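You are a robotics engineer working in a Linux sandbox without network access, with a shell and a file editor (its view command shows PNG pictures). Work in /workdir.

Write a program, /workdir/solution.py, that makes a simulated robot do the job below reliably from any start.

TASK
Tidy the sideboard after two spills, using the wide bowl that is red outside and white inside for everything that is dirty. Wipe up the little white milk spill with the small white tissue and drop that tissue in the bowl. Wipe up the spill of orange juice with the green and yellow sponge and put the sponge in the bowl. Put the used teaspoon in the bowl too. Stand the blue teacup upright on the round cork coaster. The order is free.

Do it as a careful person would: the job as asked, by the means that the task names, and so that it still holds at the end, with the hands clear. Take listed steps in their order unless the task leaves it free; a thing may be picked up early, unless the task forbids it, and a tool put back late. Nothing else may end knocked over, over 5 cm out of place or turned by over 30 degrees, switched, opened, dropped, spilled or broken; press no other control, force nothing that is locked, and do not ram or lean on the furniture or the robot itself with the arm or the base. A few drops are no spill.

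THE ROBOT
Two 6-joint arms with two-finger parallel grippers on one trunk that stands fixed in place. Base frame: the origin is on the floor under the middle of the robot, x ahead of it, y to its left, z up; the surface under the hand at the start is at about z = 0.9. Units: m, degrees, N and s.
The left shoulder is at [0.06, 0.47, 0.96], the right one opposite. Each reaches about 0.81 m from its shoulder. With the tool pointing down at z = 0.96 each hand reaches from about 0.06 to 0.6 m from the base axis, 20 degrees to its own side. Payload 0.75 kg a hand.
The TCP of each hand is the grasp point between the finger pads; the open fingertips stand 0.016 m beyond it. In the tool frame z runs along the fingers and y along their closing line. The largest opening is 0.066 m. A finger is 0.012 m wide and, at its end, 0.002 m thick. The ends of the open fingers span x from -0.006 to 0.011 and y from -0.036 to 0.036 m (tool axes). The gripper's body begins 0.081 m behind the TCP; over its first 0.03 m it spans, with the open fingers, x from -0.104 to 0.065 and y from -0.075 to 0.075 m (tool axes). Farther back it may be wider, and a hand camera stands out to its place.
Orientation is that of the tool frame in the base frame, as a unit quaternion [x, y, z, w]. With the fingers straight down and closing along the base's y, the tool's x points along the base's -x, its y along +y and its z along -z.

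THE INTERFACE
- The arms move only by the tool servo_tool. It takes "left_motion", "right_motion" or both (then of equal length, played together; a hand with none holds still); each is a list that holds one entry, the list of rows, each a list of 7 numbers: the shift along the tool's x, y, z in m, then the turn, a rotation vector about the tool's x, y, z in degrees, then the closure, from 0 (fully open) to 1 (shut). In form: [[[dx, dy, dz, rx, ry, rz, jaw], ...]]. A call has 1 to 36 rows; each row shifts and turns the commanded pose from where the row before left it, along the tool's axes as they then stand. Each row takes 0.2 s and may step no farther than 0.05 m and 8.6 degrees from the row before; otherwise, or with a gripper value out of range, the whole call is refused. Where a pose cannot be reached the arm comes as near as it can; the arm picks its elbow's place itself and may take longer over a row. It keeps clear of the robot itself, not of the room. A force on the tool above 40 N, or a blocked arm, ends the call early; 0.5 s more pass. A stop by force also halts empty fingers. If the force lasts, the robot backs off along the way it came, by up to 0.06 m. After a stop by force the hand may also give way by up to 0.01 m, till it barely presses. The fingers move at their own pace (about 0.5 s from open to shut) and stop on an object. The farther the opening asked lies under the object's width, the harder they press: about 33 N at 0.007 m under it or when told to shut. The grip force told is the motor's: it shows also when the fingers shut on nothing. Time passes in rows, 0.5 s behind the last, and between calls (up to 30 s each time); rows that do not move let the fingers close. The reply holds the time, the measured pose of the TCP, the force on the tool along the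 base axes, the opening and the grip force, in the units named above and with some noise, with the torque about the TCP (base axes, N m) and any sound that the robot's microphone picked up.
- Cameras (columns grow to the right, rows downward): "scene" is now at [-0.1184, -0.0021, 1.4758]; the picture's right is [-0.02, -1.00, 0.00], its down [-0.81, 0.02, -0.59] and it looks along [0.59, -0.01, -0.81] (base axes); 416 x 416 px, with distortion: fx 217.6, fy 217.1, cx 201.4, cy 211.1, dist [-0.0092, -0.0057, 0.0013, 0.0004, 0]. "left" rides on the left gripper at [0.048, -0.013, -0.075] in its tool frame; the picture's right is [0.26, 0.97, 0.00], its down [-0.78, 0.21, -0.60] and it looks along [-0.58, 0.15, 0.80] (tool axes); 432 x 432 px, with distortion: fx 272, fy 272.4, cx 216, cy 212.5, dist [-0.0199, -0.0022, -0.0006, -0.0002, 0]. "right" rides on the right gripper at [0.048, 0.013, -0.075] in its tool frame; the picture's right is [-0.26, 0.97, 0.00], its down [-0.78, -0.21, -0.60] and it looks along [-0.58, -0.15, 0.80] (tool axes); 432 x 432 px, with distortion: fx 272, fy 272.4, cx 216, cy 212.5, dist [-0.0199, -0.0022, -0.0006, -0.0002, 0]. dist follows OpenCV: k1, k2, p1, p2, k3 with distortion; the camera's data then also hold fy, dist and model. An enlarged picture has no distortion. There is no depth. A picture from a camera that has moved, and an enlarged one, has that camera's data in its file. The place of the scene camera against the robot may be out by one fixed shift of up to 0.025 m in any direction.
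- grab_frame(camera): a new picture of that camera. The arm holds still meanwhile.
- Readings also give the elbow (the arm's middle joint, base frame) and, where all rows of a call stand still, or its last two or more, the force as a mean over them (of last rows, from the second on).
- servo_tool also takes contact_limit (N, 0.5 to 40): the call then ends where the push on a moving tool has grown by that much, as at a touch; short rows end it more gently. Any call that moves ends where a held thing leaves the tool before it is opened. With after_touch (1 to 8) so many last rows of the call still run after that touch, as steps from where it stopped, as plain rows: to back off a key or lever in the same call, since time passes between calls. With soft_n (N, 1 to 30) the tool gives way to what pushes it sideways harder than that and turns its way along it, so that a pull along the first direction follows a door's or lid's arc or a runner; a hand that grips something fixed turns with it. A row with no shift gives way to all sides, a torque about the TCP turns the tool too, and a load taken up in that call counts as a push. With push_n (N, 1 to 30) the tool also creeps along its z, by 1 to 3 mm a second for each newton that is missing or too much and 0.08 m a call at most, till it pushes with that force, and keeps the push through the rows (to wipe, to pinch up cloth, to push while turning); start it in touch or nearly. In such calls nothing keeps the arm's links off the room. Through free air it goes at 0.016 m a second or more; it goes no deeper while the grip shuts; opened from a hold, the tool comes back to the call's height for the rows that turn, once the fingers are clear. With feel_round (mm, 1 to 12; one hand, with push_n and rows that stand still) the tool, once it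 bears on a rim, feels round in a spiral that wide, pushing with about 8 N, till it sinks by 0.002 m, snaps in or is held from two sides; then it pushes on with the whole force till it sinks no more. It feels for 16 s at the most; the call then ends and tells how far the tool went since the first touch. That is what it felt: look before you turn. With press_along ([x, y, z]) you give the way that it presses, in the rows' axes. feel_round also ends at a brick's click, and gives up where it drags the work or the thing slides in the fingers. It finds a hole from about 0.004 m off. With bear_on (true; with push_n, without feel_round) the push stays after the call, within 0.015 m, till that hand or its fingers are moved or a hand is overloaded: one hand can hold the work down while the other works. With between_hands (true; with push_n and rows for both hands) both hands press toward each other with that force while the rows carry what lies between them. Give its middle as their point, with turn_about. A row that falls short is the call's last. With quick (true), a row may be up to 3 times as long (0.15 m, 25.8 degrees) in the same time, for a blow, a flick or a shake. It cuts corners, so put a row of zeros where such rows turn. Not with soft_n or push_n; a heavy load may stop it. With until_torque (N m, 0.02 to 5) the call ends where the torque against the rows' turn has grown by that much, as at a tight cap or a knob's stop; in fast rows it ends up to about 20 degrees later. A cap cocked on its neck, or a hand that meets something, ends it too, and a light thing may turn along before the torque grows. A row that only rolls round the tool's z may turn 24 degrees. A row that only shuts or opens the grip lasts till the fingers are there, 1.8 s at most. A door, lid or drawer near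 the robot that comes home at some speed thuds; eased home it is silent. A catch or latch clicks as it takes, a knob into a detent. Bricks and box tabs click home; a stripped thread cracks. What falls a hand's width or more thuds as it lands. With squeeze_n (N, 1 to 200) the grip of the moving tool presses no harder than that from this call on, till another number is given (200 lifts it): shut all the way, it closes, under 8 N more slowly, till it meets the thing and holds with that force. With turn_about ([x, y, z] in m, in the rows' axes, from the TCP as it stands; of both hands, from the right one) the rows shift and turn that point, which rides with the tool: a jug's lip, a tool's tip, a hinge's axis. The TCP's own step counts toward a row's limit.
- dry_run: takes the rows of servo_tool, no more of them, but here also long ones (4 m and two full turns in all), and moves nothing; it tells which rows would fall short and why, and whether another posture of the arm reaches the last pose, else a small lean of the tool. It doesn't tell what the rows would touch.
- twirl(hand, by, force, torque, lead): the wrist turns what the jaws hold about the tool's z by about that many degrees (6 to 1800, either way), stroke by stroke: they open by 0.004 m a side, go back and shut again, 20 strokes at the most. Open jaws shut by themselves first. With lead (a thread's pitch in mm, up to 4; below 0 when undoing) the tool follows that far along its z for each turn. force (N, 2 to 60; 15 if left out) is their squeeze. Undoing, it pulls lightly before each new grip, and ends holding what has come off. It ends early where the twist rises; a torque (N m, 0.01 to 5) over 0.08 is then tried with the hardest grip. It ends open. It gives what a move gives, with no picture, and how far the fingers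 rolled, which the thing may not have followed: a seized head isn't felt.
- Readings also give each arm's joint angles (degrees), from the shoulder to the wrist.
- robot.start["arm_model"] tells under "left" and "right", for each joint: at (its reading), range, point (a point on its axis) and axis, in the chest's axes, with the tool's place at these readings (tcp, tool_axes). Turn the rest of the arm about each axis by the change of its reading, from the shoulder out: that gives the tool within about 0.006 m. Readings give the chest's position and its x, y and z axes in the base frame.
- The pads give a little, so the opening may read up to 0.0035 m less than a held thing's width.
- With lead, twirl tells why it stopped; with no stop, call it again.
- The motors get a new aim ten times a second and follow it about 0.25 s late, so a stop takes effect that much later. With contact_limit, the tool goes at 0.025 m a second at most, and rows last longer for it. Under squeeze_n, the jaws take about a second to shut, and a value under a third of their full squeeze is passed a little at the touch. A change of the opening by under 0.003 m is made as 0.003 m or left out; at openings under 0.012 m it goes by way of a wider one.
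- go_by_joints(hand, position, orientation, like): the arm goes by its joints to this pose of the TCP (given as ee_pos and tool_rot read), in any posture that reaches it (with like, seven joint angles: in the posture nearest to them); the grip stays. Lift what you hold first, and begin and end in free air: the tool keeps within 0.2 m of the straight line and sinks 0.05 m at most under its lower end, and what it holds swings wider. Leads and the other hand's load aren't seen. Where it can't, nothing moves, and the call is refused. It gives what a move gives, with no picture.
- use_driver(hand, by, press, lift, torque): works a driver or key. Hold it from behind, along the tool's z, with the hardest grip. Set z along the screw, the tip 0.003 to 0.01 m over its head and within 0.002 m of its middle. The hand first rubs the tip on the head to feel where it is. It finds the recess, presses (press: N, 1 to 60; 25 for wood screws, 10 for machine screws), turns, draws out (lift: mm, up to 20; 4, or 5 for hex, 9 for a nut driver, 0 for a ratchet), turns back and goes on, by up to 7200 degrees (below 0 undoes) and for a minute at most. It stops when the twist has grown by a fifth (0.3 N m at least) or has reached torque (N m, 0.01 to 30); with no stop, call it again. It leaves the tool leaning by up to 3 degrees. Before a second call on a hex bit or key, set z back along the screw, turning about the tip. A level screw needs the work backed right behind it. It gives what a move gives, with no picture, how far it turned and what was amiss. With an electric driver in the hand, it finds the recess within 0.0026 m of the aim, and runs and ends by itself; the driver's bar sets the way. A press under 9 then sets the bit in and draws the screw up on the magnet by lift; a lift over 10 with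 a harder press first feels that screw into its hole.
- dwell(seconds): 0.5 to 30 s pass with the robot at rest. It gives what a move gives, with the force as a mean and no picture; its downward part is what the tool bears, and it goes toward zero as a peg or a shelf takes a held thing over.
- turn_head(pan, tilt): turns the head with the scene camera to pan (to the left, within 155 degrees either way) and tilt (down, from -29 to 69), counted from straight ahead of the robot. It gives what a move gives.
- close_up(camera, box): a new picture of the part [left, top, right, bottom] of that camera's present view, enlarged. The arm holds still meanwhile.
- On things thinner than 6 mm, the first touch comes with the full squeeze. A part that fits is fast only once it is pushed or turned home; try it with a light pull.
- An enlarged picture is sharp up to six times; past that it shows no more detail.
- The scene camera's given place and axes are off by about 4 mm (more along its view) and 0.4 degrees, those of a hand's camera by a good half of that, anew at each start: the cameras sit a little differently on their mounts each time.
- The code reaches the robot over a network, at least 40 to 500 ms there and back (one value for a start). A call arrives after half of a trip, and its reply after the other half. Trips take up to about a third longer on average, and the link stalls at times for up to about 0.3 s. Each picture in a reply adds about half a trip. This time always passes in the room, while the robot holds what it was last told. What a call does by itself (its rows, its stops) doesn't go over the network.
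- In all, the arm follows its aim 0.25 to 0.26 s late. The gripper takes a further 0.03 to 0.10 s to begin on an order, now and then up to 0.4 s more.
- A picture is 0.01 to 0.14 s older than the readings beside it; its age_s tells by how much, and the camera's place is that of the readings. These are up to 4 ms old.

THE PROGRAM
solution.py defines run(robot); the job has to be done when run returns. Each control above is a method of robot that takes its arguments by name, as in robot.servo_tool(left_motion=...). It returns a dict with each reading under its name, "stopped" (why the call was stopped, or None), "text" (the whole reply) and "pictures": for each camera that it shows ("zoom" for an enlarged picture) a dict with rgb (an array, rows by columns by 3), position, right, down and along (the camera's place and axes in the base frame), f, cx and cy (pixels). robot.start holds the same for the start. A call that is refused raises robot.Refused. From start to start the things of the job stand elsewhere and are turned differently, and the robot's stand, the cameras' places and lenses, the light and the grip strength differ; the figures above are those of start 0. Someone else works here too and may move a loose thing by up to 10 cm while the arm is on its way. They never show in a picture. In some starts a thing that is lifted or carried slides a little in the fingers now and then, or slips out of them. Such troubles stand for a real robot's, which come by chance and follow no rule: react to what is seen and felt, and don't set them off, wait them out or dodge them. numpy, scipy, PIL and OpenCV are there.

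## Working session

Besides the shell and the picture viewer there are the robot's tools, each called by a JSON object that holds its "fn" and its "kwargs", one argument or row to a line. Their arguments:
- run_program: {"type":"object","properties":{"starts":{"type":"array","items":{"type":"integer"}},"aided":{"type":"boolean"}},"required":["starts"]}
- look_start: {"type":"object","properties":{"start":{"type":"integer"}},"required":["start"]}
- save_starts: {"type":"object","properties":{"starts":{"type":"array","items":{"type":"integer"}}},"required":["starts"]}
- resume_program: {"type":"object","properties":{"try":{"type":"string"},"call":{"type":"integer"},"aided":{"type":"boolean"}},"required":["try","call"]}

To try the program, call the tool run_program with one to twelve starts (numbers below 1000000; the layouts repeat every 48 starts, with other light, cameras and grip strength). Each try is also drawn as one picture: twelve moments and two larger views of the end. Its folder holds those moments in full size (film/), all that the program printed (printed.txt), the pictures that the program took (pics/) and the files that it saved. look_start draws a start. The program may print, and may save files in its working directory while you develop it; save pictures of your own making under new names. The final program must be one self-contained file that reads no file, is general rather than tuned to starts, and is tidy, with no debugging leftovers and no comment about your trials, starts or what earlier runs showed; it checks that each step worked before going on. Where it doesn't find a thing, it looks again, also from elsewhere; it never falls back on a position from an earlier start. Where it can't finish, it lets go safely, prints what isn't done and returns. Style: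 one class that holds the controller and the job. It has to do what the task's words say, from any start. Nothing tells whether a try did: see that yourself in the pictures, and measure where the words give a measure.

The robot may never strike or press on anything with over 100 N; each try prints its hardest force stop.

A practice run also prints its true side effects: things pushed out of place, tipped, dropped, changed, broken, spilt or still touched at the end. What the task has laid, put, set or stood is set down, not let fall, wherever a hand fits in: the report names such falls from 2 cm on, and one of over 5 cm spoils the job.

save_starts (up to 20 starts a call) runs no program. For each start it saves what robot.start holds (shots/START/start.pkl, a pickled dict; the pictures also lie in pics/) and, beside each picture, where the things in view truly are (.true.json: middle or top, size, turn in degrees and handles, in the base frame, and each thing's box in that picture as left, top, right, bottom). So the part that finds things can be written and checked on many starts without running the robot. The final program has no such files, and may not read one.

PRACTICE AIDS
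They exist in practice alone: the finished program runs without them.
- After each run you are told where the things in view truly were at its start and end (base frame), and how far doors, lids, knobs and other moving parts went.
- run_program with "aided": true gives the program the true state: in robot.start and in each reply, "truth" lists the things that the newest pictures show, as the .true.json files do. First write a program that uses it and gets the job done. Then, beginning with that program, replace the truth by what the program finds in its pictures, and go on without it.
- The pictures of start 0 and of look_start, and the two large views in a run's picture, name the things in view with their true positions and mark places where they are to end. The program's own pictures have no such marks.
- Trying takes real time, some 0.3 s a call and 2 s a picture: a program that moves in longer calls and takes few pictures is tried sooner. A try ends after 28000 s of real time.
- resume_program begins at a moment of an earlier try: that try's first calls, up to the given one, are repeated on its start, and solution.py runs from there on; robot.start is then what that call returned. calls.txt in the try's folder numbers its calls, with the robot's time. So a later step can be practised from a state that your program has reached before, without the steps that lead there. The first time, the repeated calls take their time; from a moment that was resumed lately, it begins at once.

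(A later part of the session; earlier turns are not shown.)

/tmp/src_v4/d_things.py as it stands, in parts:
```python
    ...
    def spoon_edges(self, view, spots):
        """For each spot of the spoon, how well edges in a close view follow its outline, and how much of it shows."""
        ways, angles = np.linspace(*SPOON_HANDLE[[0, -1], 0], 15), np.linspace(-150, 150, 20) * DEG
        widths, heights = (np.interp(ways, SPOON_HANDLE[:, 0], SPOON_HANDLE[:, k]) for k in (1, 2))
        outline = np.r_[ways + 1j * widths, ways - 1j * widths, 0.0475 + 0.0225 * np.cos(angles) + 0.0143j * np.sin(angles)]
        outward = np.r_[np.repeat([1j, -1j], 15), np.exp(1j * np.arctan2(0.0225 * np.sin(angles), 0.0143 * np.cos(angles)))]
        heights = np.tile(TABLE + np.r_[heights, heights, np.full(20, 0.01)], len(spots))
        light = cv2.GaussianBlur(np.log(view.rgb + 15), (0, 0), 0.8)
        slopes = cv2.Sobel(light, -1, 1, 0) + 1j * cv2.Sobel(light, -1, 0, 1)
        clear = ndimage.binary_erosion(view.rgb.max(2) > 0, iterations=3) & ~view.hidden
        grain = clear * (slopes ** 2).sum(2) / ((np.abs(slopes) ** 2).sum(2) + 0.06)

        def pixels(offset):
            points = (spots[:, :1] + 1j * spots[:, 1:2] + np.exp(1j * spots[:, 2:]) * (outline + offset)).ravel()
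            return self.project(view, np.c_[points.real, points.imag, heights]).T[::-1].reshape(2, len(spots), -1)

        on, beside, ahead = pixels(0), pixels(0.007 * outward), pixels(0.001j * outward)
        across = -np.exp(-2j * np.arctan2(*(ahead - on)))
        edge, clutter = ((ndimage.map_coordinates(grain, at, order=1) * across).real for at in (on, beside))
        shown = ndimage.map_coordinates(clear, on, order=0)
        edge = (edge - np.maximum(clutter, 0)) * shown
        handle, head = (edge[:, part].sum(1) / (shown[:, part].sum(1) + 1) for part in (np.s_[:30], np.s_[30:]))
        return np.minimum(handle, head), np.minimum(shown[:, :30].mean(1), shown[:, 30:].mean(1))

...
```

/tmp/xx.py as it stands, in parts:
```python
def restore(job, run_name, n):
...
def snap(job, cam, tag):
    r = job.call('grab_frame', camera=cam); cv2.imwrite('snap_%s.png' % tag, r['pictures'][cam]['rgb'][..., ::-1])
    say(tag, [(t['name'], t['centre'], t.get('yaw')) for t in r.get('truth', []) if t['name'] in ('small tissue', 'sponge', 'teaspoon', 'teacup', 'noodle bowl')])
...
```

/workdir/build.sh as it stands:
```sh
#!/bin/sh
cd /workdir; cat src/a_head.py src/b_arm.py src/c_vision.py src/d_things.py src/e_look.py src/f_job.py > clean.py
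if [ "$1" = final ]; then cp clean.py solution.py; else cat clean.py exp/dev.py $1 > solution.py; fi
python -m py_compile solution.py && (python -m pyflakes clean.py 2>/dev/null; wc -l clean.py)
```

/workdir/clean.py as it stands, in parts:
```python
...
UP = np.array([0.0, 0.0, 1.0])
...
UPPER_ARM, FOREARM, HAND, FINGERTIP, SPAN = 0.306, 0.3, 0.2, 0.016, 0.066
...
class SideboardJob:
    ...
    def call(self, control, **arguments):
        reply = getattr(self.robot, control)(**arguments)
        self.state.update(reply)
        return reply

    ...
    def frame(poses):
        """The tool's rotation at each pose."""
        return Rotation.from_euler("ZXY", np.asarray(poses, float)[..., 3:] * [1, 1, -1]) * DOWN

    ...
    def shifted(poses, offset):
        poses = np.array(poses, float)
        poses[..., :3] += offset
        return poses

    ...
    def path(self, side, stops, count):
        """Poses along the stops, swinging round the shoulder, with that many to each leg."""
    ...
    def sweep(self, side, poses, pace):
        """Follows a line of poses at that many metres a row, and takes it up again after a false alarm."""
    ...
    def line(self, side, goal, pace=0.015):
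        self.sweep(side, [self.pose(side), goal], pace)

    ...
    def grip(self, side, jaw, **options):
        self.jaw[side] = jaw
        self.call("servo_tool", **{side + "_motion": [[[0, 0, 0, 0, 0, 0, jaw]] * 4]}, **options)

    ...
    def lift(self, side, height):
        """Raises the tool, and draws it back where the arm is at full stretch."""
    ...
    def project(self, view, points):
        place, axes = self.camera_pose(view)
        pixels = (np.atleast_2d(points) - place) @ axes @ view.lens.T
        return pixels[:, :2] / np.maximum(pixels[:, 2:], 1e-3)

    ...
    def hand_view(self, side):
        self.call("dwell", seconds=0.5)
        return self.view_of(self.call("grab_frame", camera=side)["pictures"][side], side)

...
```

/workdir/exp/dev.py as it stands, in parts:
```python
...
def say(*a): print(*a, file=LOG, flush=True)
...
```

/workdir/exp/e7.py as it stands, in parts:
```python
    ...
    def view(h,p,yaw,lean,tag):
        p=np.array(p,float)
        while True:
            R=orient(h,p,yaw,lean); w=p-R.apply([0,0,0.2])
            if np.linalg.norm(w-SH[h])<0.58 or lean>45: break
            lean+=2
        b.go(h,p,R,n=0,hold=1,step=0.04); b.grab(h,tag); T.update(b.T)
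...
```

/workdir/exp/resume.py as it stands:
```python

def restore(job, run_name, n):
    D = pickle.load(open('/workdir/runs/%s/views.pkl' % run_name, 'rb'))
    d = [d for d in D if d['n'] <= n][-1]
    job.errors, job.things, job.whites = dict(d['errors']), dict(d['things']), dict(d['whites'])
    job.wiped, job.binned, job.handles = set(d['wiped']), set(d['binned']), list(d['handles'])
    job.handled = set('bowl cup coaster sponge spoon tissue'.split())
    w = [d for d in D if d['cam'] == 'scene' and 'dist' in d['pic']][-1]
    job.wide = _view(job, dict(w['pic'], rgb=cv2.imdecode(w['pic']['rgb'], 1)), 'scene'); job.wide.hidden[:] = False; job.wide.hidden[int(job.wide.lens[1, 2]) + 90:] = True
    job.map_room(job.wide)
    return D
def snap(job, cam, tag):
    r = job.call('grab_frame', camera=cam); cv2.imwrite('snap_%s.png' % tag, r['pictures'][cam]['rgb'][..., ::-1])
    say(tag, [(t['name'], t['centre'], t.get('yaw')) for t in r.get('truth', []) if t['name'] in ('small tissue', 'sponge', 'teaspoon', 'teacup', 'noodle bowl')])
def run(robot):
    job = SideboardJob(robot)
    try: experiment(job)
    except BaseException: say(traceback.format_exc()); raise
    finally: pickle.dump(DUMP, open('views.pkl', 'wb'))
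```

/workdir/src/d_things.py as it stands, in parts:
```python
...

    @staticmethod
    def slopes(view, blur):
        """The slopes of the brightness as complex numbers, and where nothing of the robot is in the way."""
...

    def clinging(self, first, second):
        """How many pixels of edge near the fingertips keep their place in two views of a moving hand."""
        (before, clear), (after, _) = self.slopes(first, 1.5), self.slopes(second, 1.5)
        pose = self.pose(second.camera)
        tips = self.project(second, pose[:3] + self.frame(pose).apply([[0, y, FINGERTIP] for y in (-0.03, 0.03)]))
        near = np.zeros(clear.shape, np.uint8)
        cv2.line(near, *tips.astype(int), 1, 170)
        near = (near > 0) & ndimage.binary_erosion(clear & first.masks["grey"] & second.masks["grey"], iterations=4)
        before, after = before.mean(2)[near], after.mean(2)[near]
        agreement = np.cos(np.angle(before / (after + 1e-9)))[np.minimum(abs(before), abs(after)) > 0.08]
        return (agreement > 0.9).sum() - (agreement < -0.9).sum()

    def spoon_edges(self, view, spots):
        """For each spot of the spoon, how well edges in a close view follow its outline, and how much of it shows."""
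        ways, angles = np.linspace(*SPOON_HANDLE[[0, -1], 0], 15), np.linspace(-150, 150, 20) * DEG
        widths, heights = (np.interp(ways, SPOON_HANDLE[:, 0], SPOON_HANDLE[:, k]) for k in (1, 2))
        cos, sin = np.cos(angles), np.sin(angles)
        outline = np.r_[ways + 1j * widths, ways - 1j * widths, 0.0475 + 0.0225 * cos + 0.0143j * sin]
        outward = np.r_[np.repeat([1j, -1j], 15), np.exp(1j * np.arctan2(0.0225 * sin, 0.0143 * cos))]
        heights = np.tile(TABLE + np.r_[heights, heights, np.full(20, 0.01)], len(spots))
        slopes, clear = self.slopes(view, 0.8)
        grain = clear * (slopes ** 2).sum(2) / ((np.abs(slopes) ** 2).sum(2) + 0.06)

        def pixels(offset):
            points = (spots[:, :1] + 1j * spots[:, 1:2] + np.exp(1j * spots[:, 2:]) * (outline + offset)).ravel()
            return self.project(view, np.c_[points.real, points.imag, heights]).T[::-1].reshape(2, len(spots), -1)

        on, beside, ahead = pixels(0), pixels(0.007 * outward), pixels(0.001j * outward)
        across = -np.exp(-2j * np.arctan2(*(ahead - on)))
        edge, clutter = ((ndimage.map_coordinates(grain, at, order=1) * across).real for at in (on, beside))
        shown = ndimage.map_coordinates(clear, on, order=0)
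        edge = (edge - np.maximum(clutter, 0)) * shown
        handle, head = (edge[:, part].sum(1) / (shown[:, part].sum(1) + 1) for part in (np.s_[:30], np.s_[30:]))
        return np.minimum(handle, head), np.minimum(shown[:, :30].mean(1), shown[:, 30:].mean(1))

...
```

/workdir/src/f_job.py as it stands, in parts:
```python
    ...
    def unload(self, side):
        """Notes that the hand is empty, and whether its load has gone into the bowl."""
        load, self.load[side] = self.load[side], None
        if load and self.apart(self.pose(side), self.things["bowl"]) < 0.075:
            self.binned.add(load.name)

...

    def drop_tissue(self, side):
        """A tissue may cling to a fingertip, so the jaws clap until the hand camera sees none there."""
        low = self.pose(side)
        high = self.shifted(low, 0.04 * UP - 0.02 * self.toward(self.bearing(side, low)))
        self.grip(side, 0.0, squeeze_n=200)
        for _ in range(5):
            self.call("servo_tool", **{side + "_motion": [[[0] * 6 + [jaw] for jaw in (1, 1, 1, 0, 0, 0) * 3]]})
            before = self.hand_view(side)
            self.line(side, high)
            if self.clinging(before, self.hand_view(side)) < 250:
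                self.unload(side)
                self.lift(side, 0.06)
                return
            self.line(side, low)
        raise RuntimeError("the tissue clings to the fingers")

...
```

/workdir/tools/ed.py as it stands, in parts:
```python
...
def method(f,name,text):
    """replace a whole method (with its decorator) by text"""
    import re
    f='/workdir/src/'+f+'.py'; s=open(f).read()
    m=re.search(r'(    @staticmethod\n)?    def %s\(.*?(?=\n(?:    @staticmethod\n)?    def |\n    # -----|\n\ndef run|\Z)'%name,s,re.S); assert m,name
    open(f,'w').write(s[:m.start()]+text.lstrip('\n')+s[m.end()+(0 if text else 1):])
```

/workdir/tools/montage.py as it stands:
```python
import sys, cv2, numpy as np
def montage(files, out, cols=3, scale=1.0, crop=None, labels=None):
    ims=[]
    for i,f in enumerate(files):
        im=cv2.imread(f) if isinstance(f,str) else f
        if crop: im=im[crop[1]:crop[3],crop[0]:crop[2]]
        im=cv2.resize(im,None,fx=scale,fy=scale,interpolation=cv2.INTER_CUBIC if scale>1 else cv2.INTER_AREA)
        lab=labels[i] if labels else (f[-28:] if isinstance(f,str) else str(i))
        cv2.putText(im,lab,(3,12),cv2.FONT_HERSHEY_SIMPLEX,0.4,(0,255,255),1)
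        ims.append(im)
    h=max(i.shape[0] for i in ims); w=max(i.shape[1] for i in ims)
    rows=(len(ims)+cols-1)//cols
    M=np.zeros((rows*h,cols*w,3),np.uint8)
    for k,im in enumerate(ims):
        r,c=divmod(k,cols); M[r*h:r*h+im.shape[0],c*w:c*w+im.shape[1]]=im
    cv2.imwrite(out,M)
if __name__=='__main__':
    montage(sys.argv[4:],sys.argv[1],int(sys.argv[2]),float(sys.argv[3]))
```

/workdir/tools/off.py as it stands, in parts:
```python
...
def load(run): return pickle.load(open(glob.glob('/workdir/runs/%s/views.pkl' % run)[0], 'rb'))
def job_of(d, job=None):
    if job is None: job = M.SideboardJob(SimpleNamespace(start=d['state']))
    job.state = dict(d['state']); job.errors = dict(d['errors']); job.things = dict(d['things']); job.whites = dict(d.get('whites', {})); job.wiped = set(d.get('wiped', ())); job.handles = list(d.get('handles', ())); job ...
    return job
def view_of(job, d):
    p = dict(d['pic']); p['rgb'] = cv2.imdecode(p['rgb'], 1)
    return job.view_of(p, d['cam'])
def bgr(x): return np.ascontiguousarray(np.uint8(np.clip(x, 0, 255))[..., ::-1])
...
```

View /tmp/v.png

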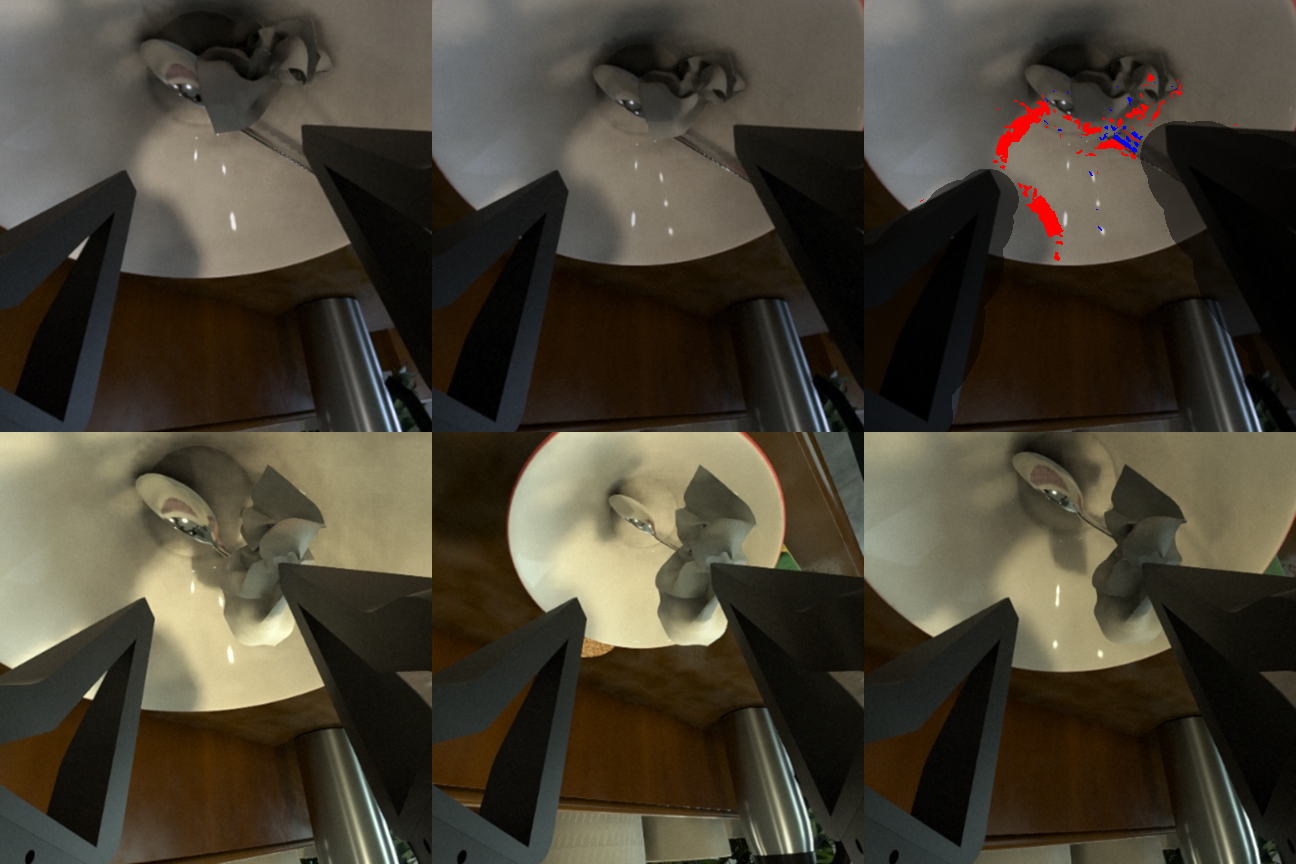

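```bash
cd /workdir && cat > /tmp/t.py <<'E'
import sys; sys.path.insert(0,'tools')
from off import *
D=load('031_start124')
D=[d for d in D if d['cam']=='right']
def mk(d,img=None,op=None):
    d=dict(d); 
    if img is not None:
        d['pic']=dict(d['pic'],rgb=cv2.imencode('.png',cv2.imread(img)[...,::-1])[1]); d['state']=dict(d['state'],right_opening=op)
    j=job_of(d); return j,view_of(j,d)
def score(j,va,vb,t):
    def fine(v):
        l=np.log(v.rgb.mean(2)+15); return cv2.GaussianBlur(l,(0,0),1.2)-cv2.GaussianBlur(l,(0,0),2.5)
    a,b=fine(va),fine(vb)
    pose = j.pose('right')
    tips = j.project(vb, pose[:3] + j.frame(pose).apply([[0, y, .016] for y in (-0.03, 0.03)]))
    near = np.zeros(a.shape, np.uint8); cv2.line(near, *tips.astype(int), 1, 170)
    near = (near > 0) & M.ndimage.binary_erosion(~vb.hidden & (vb.rgb.max(2)>0), iterations=5)
    strong=near&(np.minimum(abs(a),abs(b))>t)
    ag=np.sign(a*b)*strong
    o=bgr(vb.rgb); o[ag>0]=(0,0,255); o[ag<0]=(255,0,0); o[vb.hidden]//=2
    return ag.sum(),o
pairs=[(mk(D[k]),mk(D[k+1])) for k in range(0,12,2)]
P=[mk(D[1],f,.05) for f in ('runs/029_start124/snap_1h.png','runs/029_start124/snap_2h.png','runs/030_start124/snap_0h.png','runs/030_start124/snap_1h.png','runs/029_start124/snap_0h.png')]
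pairs+=[(P[0],P[1]),(P[0],P[2]),(P[1],P[2]),(P[3],P[1]),(P[4],P[1])]
for t in (.006,.01,.015,.02): print(t,[int(score(b[0],a[1],b[1],t)[0]) for a,b in pairs])
ims=[score(b[0],a[1],b[1],.01)[1] for a,b in [pairs[k] for k in (0,3,6,7,8,10)]]
cv2.imwrite('/tmp/v.png',np.vstack([np.hstack(ims[:3]),np.hstack(ims[3:])]))
E
python /tmp/t.py
```

```text
0.006 [329, 990, 522, 1120, 606, 139, 3030, 2018, 933, 2302, 104]
0.01 [-164, 412, 4, 649, 33, -283, 2456, 1405, 666, 1933, 56]
0.015 [-236, 305, -142, 426, -43, -266, 1909, 1030, 432, 1575, 55]
0.02 [-212, 290, -157, 354, -13, -182, 1483, 838, 281, 1224, 94]
```

View /tmp/v.png

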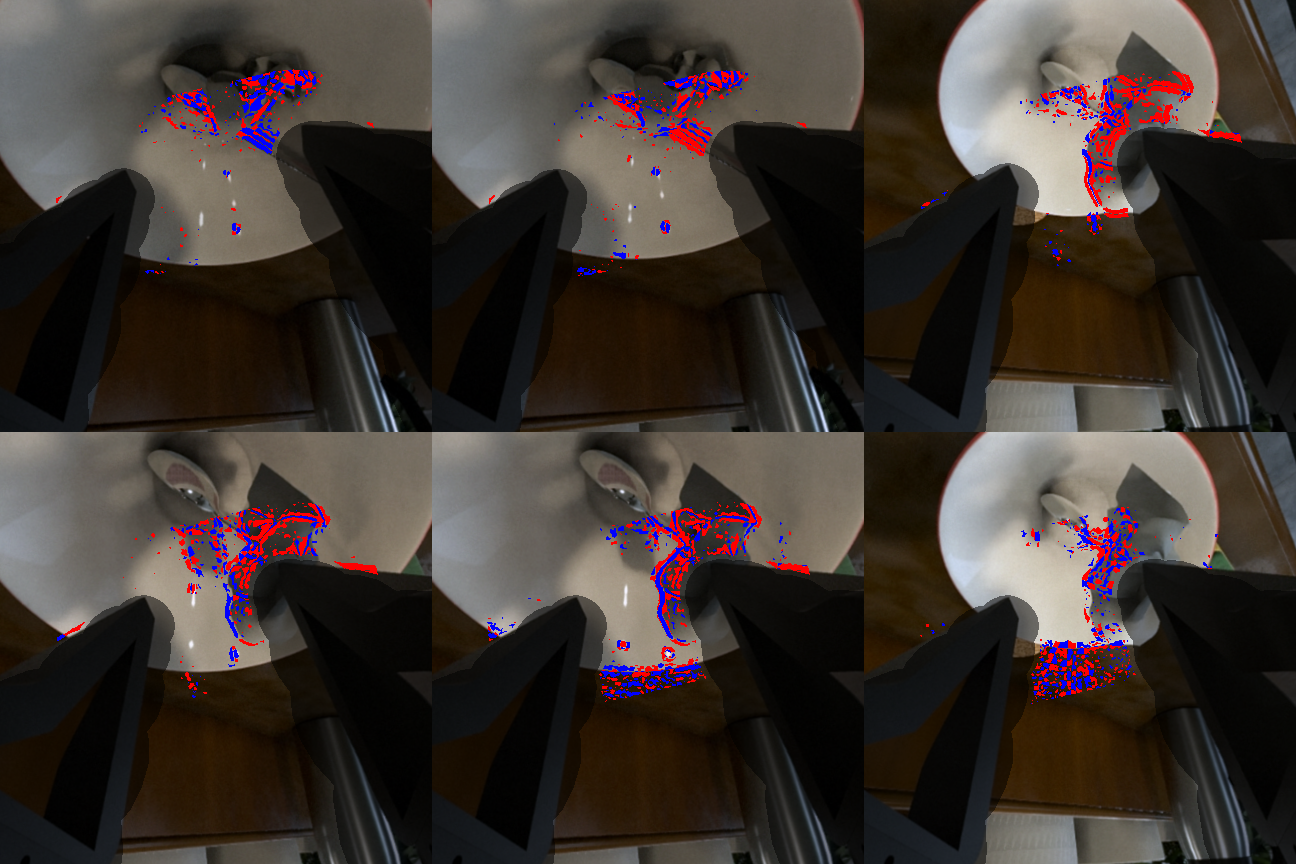

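```bash
cd /workdir && cp -r src /tmp/src_v5 && cat tools/ed.py && cat > /tmp/e.py <<'E'
import sys; sys.path.insert(0,'tools')
from ed import *
s=open('src/d_things.py').read()
a=s.index('    @staticmethod\n    def slopes'); b=s.index('    def spoon_edges')
s=s[:a]+'''    def clinging(self, first, second):
        """How many pixels of fine detail near the fingertips keep their place in two views of a moving hand."""
        before, after = (cv2.GaussianBlur(light, (0, 0), 1.2) - cv2.GaussianBlur(light, (0, 0), 2.5)
                         for light in (np.log(view.rgb.mean(2) + 15) for view in (first, second)))
        pose = self.pose(second.camera)
        tips = self.project(second, pose[:3] + self.frame(pose).apply([[0, y, FINGERTIP] for y in (-0.03, 0.03)]))
        near = cv2.line(np.zeros(after.shape, np.uint8), *tips.astype(int), 1, 170) > 0
        near &= ndimage.binary_erosion(~second.hidden & (second.rgb.max(2) > 0), iterations=5)
        return np.sign(before * after)[near & (np.minimum(abs(before), abs(after)) > 0.015)].sum()

'''+s[b:]
s=s.replace('''        slopes, clear = self.slopes(view, 0.8)
''','''        light = cv2.GaussianBlur(np.log(view.rgb + 15), (0, 0), 0.8)
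        slopes = cv2.Sobel(light, -1, 1, 0) + 1j * cv2.Sobel(light, -1, 0, 1)
        clear = ndimage.binary_erosion(view.rgb.max(2) > 0, iterations=3) & ~view.hidden
''')
open('src/d_things.py','w').write(s)
method('f_job','drop_tissue','''    def drop_tissue(self, side):
        """A tissue may cling to a fingertip, so the jaws clap until the hand camera sees none there."""
        low = self.pose(side)
        self.unload(side)
        self.grip(side, 0.0, squeeze_n=200)
        for _ in range(4):
            self.call("servo_tool", **{side + "_motion": [[[0] * 6 + [jaw] for jaw in (1, 1, 1, 0, 0, 0) * 2]]})
            before = self.hand_view(side)
            self.lift(side, 0.09)
            if self.clinging(before, self.hand_view(side)) < 600:
                return
            self.sweep(side, [self.pose(side), self.shifted(low, 0.04 * UP), low], 0.012)
        raise RuntimeError("the tissue clings to the fingers")
''')
E
python /tmp/e.py && cat > /tmp/x.py <<'E'
def experiment(job):
    restore(job, '028_start124', 172); side = 'right'
    job.jaw[side] = 1.0
    low = job.pose(side)
    job.grip(side, 1 - .045 / SPAN, squeeze_n=200)
    for k in range(2):
        a = job.hand_view(side); job.lift(side, .09); say('=== unclapped', job.clinging(a, job.hand_view(side))); snap(job, side, '%dh' % k); job.sweep(side, [job.pose(side), job.shifted(low, 0.04 * UP), low], 0.012)
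    for k in range(2, 6):
        job.drop_tissue(side); snap(job, side, '%dh' % k); job.sweep(side, [job.pose(side), job.shifted(low, 0.04 * UP), low], 0.012)
E
cat exp/resume.py /tmp/x.py > /tmp/xx.py; ./build.sh /tmp/xx.py; cat tools/snaps.sh
```

```text
def sub(f,a,b):
    f='/workdir/src/'+f+'.py' if '/' not in f else f
    s=open(f).read(); assert s.count(a)==1,(f,a[:60],s.count(a)); open(f,'w').write(s.replace(a,b))
def method(f,name,text):
    """replace a whole method (with its decorator) by text"""
    import re
    f='/workdir/src/'+f+'.py'; s=open(f).read()
    m=re.search(r'(    @staticmethod\n)?    def %s\(.*?(?=\n(?:    @staticmethod\n)?    def |\n    # -----|\n\ndef run|\Z)'%name,s,re.S); assert m,name
    open(f,'w').write(s[:m.start()]+text.lstrip('\n')+s[m.end()+(0 if text else 1):])
1478 clean.py
#!/bin/bash
cd /workdir; R=$(ls -d runs/* | tail -1); echo $R; grep -E "^[0-9]+h? |!!|Trace|stop:|===" $R/log.txt | sed -E "s/\('(sponge|teaspoon|teacup|noodle bowl)', \[[^]]*\], [^)]*\),? ?//g" | cut -c1-140; python - $R <<'E'
import cv2,numpy as np,sys,glob
R=sys.argv[1]+'/'; n=len(glob.glob(R+'snap_*h.png')); w=min(320,1300//n)
cv2.imwrite('/tmp/v.png',np.vstack([np.hstack([cv2.resize(cv2.imread(R+'snap_%d%s.png'%(k,c)),(w,w)) for k in range(n)]) for c in 'hs']))
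E
```

{"fn": "resume_program", "kwargs": {
  "try": "028_start124",
  "call": 172,
  "aided": true
}}

```text
start 124: the program ran to its end; ended at 286 s after 51 calls; force stops 0; side effects: sponge was laid on the spill, not wiped over it; picture: runs/032_start124/film.png
truly, at the start (base frame, m): small tissue middle [0.409, -0.183, 0.905], its own corners [[0.348, -0.163, 0.9], [0.39, -0.251, 0.9], [0.475, -0.213, 0.906], [0.429, -0.117, 0.9]], 92% lying open; noodle bowl middle [0.37, -0.01, 0.942], turned -90.0 degrees; teaspoon middle [0.612, 0.238, 0.907], turned -109.0 degrees; sponge middle [0.325, 0.15, 0.916]; teacup middle [0.293, -0.327, 0.931], turned -44.0 degrees; coaster top [0.552, 0.048, 0.906], turned -130.0 degrees; coaster middle [0.552, 0.048, 0.903], turned -130.0 degrees
truly, at the end (base frame, m): small tissue middle [0.337, -0.006, 0.934], its own corners [[0.322, 0.018, 0.945], [0.326, -0.026, 0.928], [0.362, -0.008, 0.938], [0.367, 0.007, 0.951]], 15% lying open; noodle bowl middle [0.37, -0.01, 0.942], turned -90.0 degrees; teaspoon middle [0.354, 0.013, 0.949], turned -71.0 degrees; sponge middle [0.325, 0.15, 0.916]; teacup middle [0.293, -0.327, 0.931], turned -44.0 degrees; coaster top [0.552, 0.048, 0.906], turned -130.0 degrees; coaster middle [0.552, 0.048, 0.903], turned -130.0 degrees; centre drawer middle [0.404, -0.189, 0.748], slid to 0.0 (shut 0.0, open 0.268); water jug lid middle [0.552, 0.52, 1.226], turned to -0.0 degrees (shut 0.0, open 80.0); water jug middle [0.532, 0.524, 1.058], turned -11.0 degrees
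truly, parts that move: centre drawer slides from 0 (shut) to 268 (open) mm: 0 at the start, 0 to 0 on the way, 0 at the end; water jug lid turns from 0 (shut) to 80 (open) degrees: -0 at the start, -0 to -0 on the way, -0 at the end; jug end drawer slides from 0 (shut) to 268 (open) mm: 0 at the start, 0 to 0 on the way, 0 at the end
```

```bash
cd /workdir && grep -E "clinging|===|^[0-9]h|!!" runs/032_start124/log.txt | cut -c1-110
```

```text
 220.1 #6 clinging  -> 2995.0
=== unclapped 2995.0
0h [('small tissue', [0.324, -0.034, 1.047], None), ('noodle bowl', [0.37, -0.01, 0.942], -90.0), ('teaspoon',
 227.7 #13 clinging  -> 2952.0
=== unclapped 2952.0
1h [('small tissue', [0.323, -0.034, 1.059], None), ('noodle bowl', [0.37, -0.01, 0.942], -90.0), ('teaspoon',
 241.7 #22 clinging  -> -117.0
2h [('small tissue', [0.337, -0.006, 0.934], None), ('noodle bowl', [0.37, -0.01, 0.942], -90.0), ('teaspoon',
 255.2 #31 clinging  -> -47.0
3h [('small tissue', [0.337, -0.006, 0.934], None), ('noodle bowl', [0.37, -0.01, 0.942], -90.0), ('teaspoon',
 268.9 #40 clinging  -> -79.0
4h [('small tissue', [0.337, -0.006, 0.934], None), ('noodle bowl', [0.37, -0.01, 0.942], -90.0), ('teaspoon',
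 282.7 #49 clinging  -> -70.0
5h [('small tissue', [0.337, -0.006, 0.934], None), ('noodle bowl', [0.37, -0.01, 0.942], -90.0), ('teaspoon',
```

```bash
cd /workdir && ./build.sh && awk 'length>120' clean.py | head; cat tools/brief.sh
```

```text
1478 clean.py
#!/bin/bash
for d in /workdir/runs/$1*; do echo "== $(basename $d) $(grep -E 'take .* (sponge|spoon|cup)' $d/log.txt | sed -E 's/.*take (l|r)[a-z]* ([a-z]+).* g0\.0*([0-9]+).*/\2:\3/' | tr '\n' ' ') $(tail -1 $d/log.txt | cut -c1-90)"; grep -E '!!|stop:|text:|residue.*(arr|\[\[)|in_place.*False' $d/log.txt | cut -c1-170; done
```

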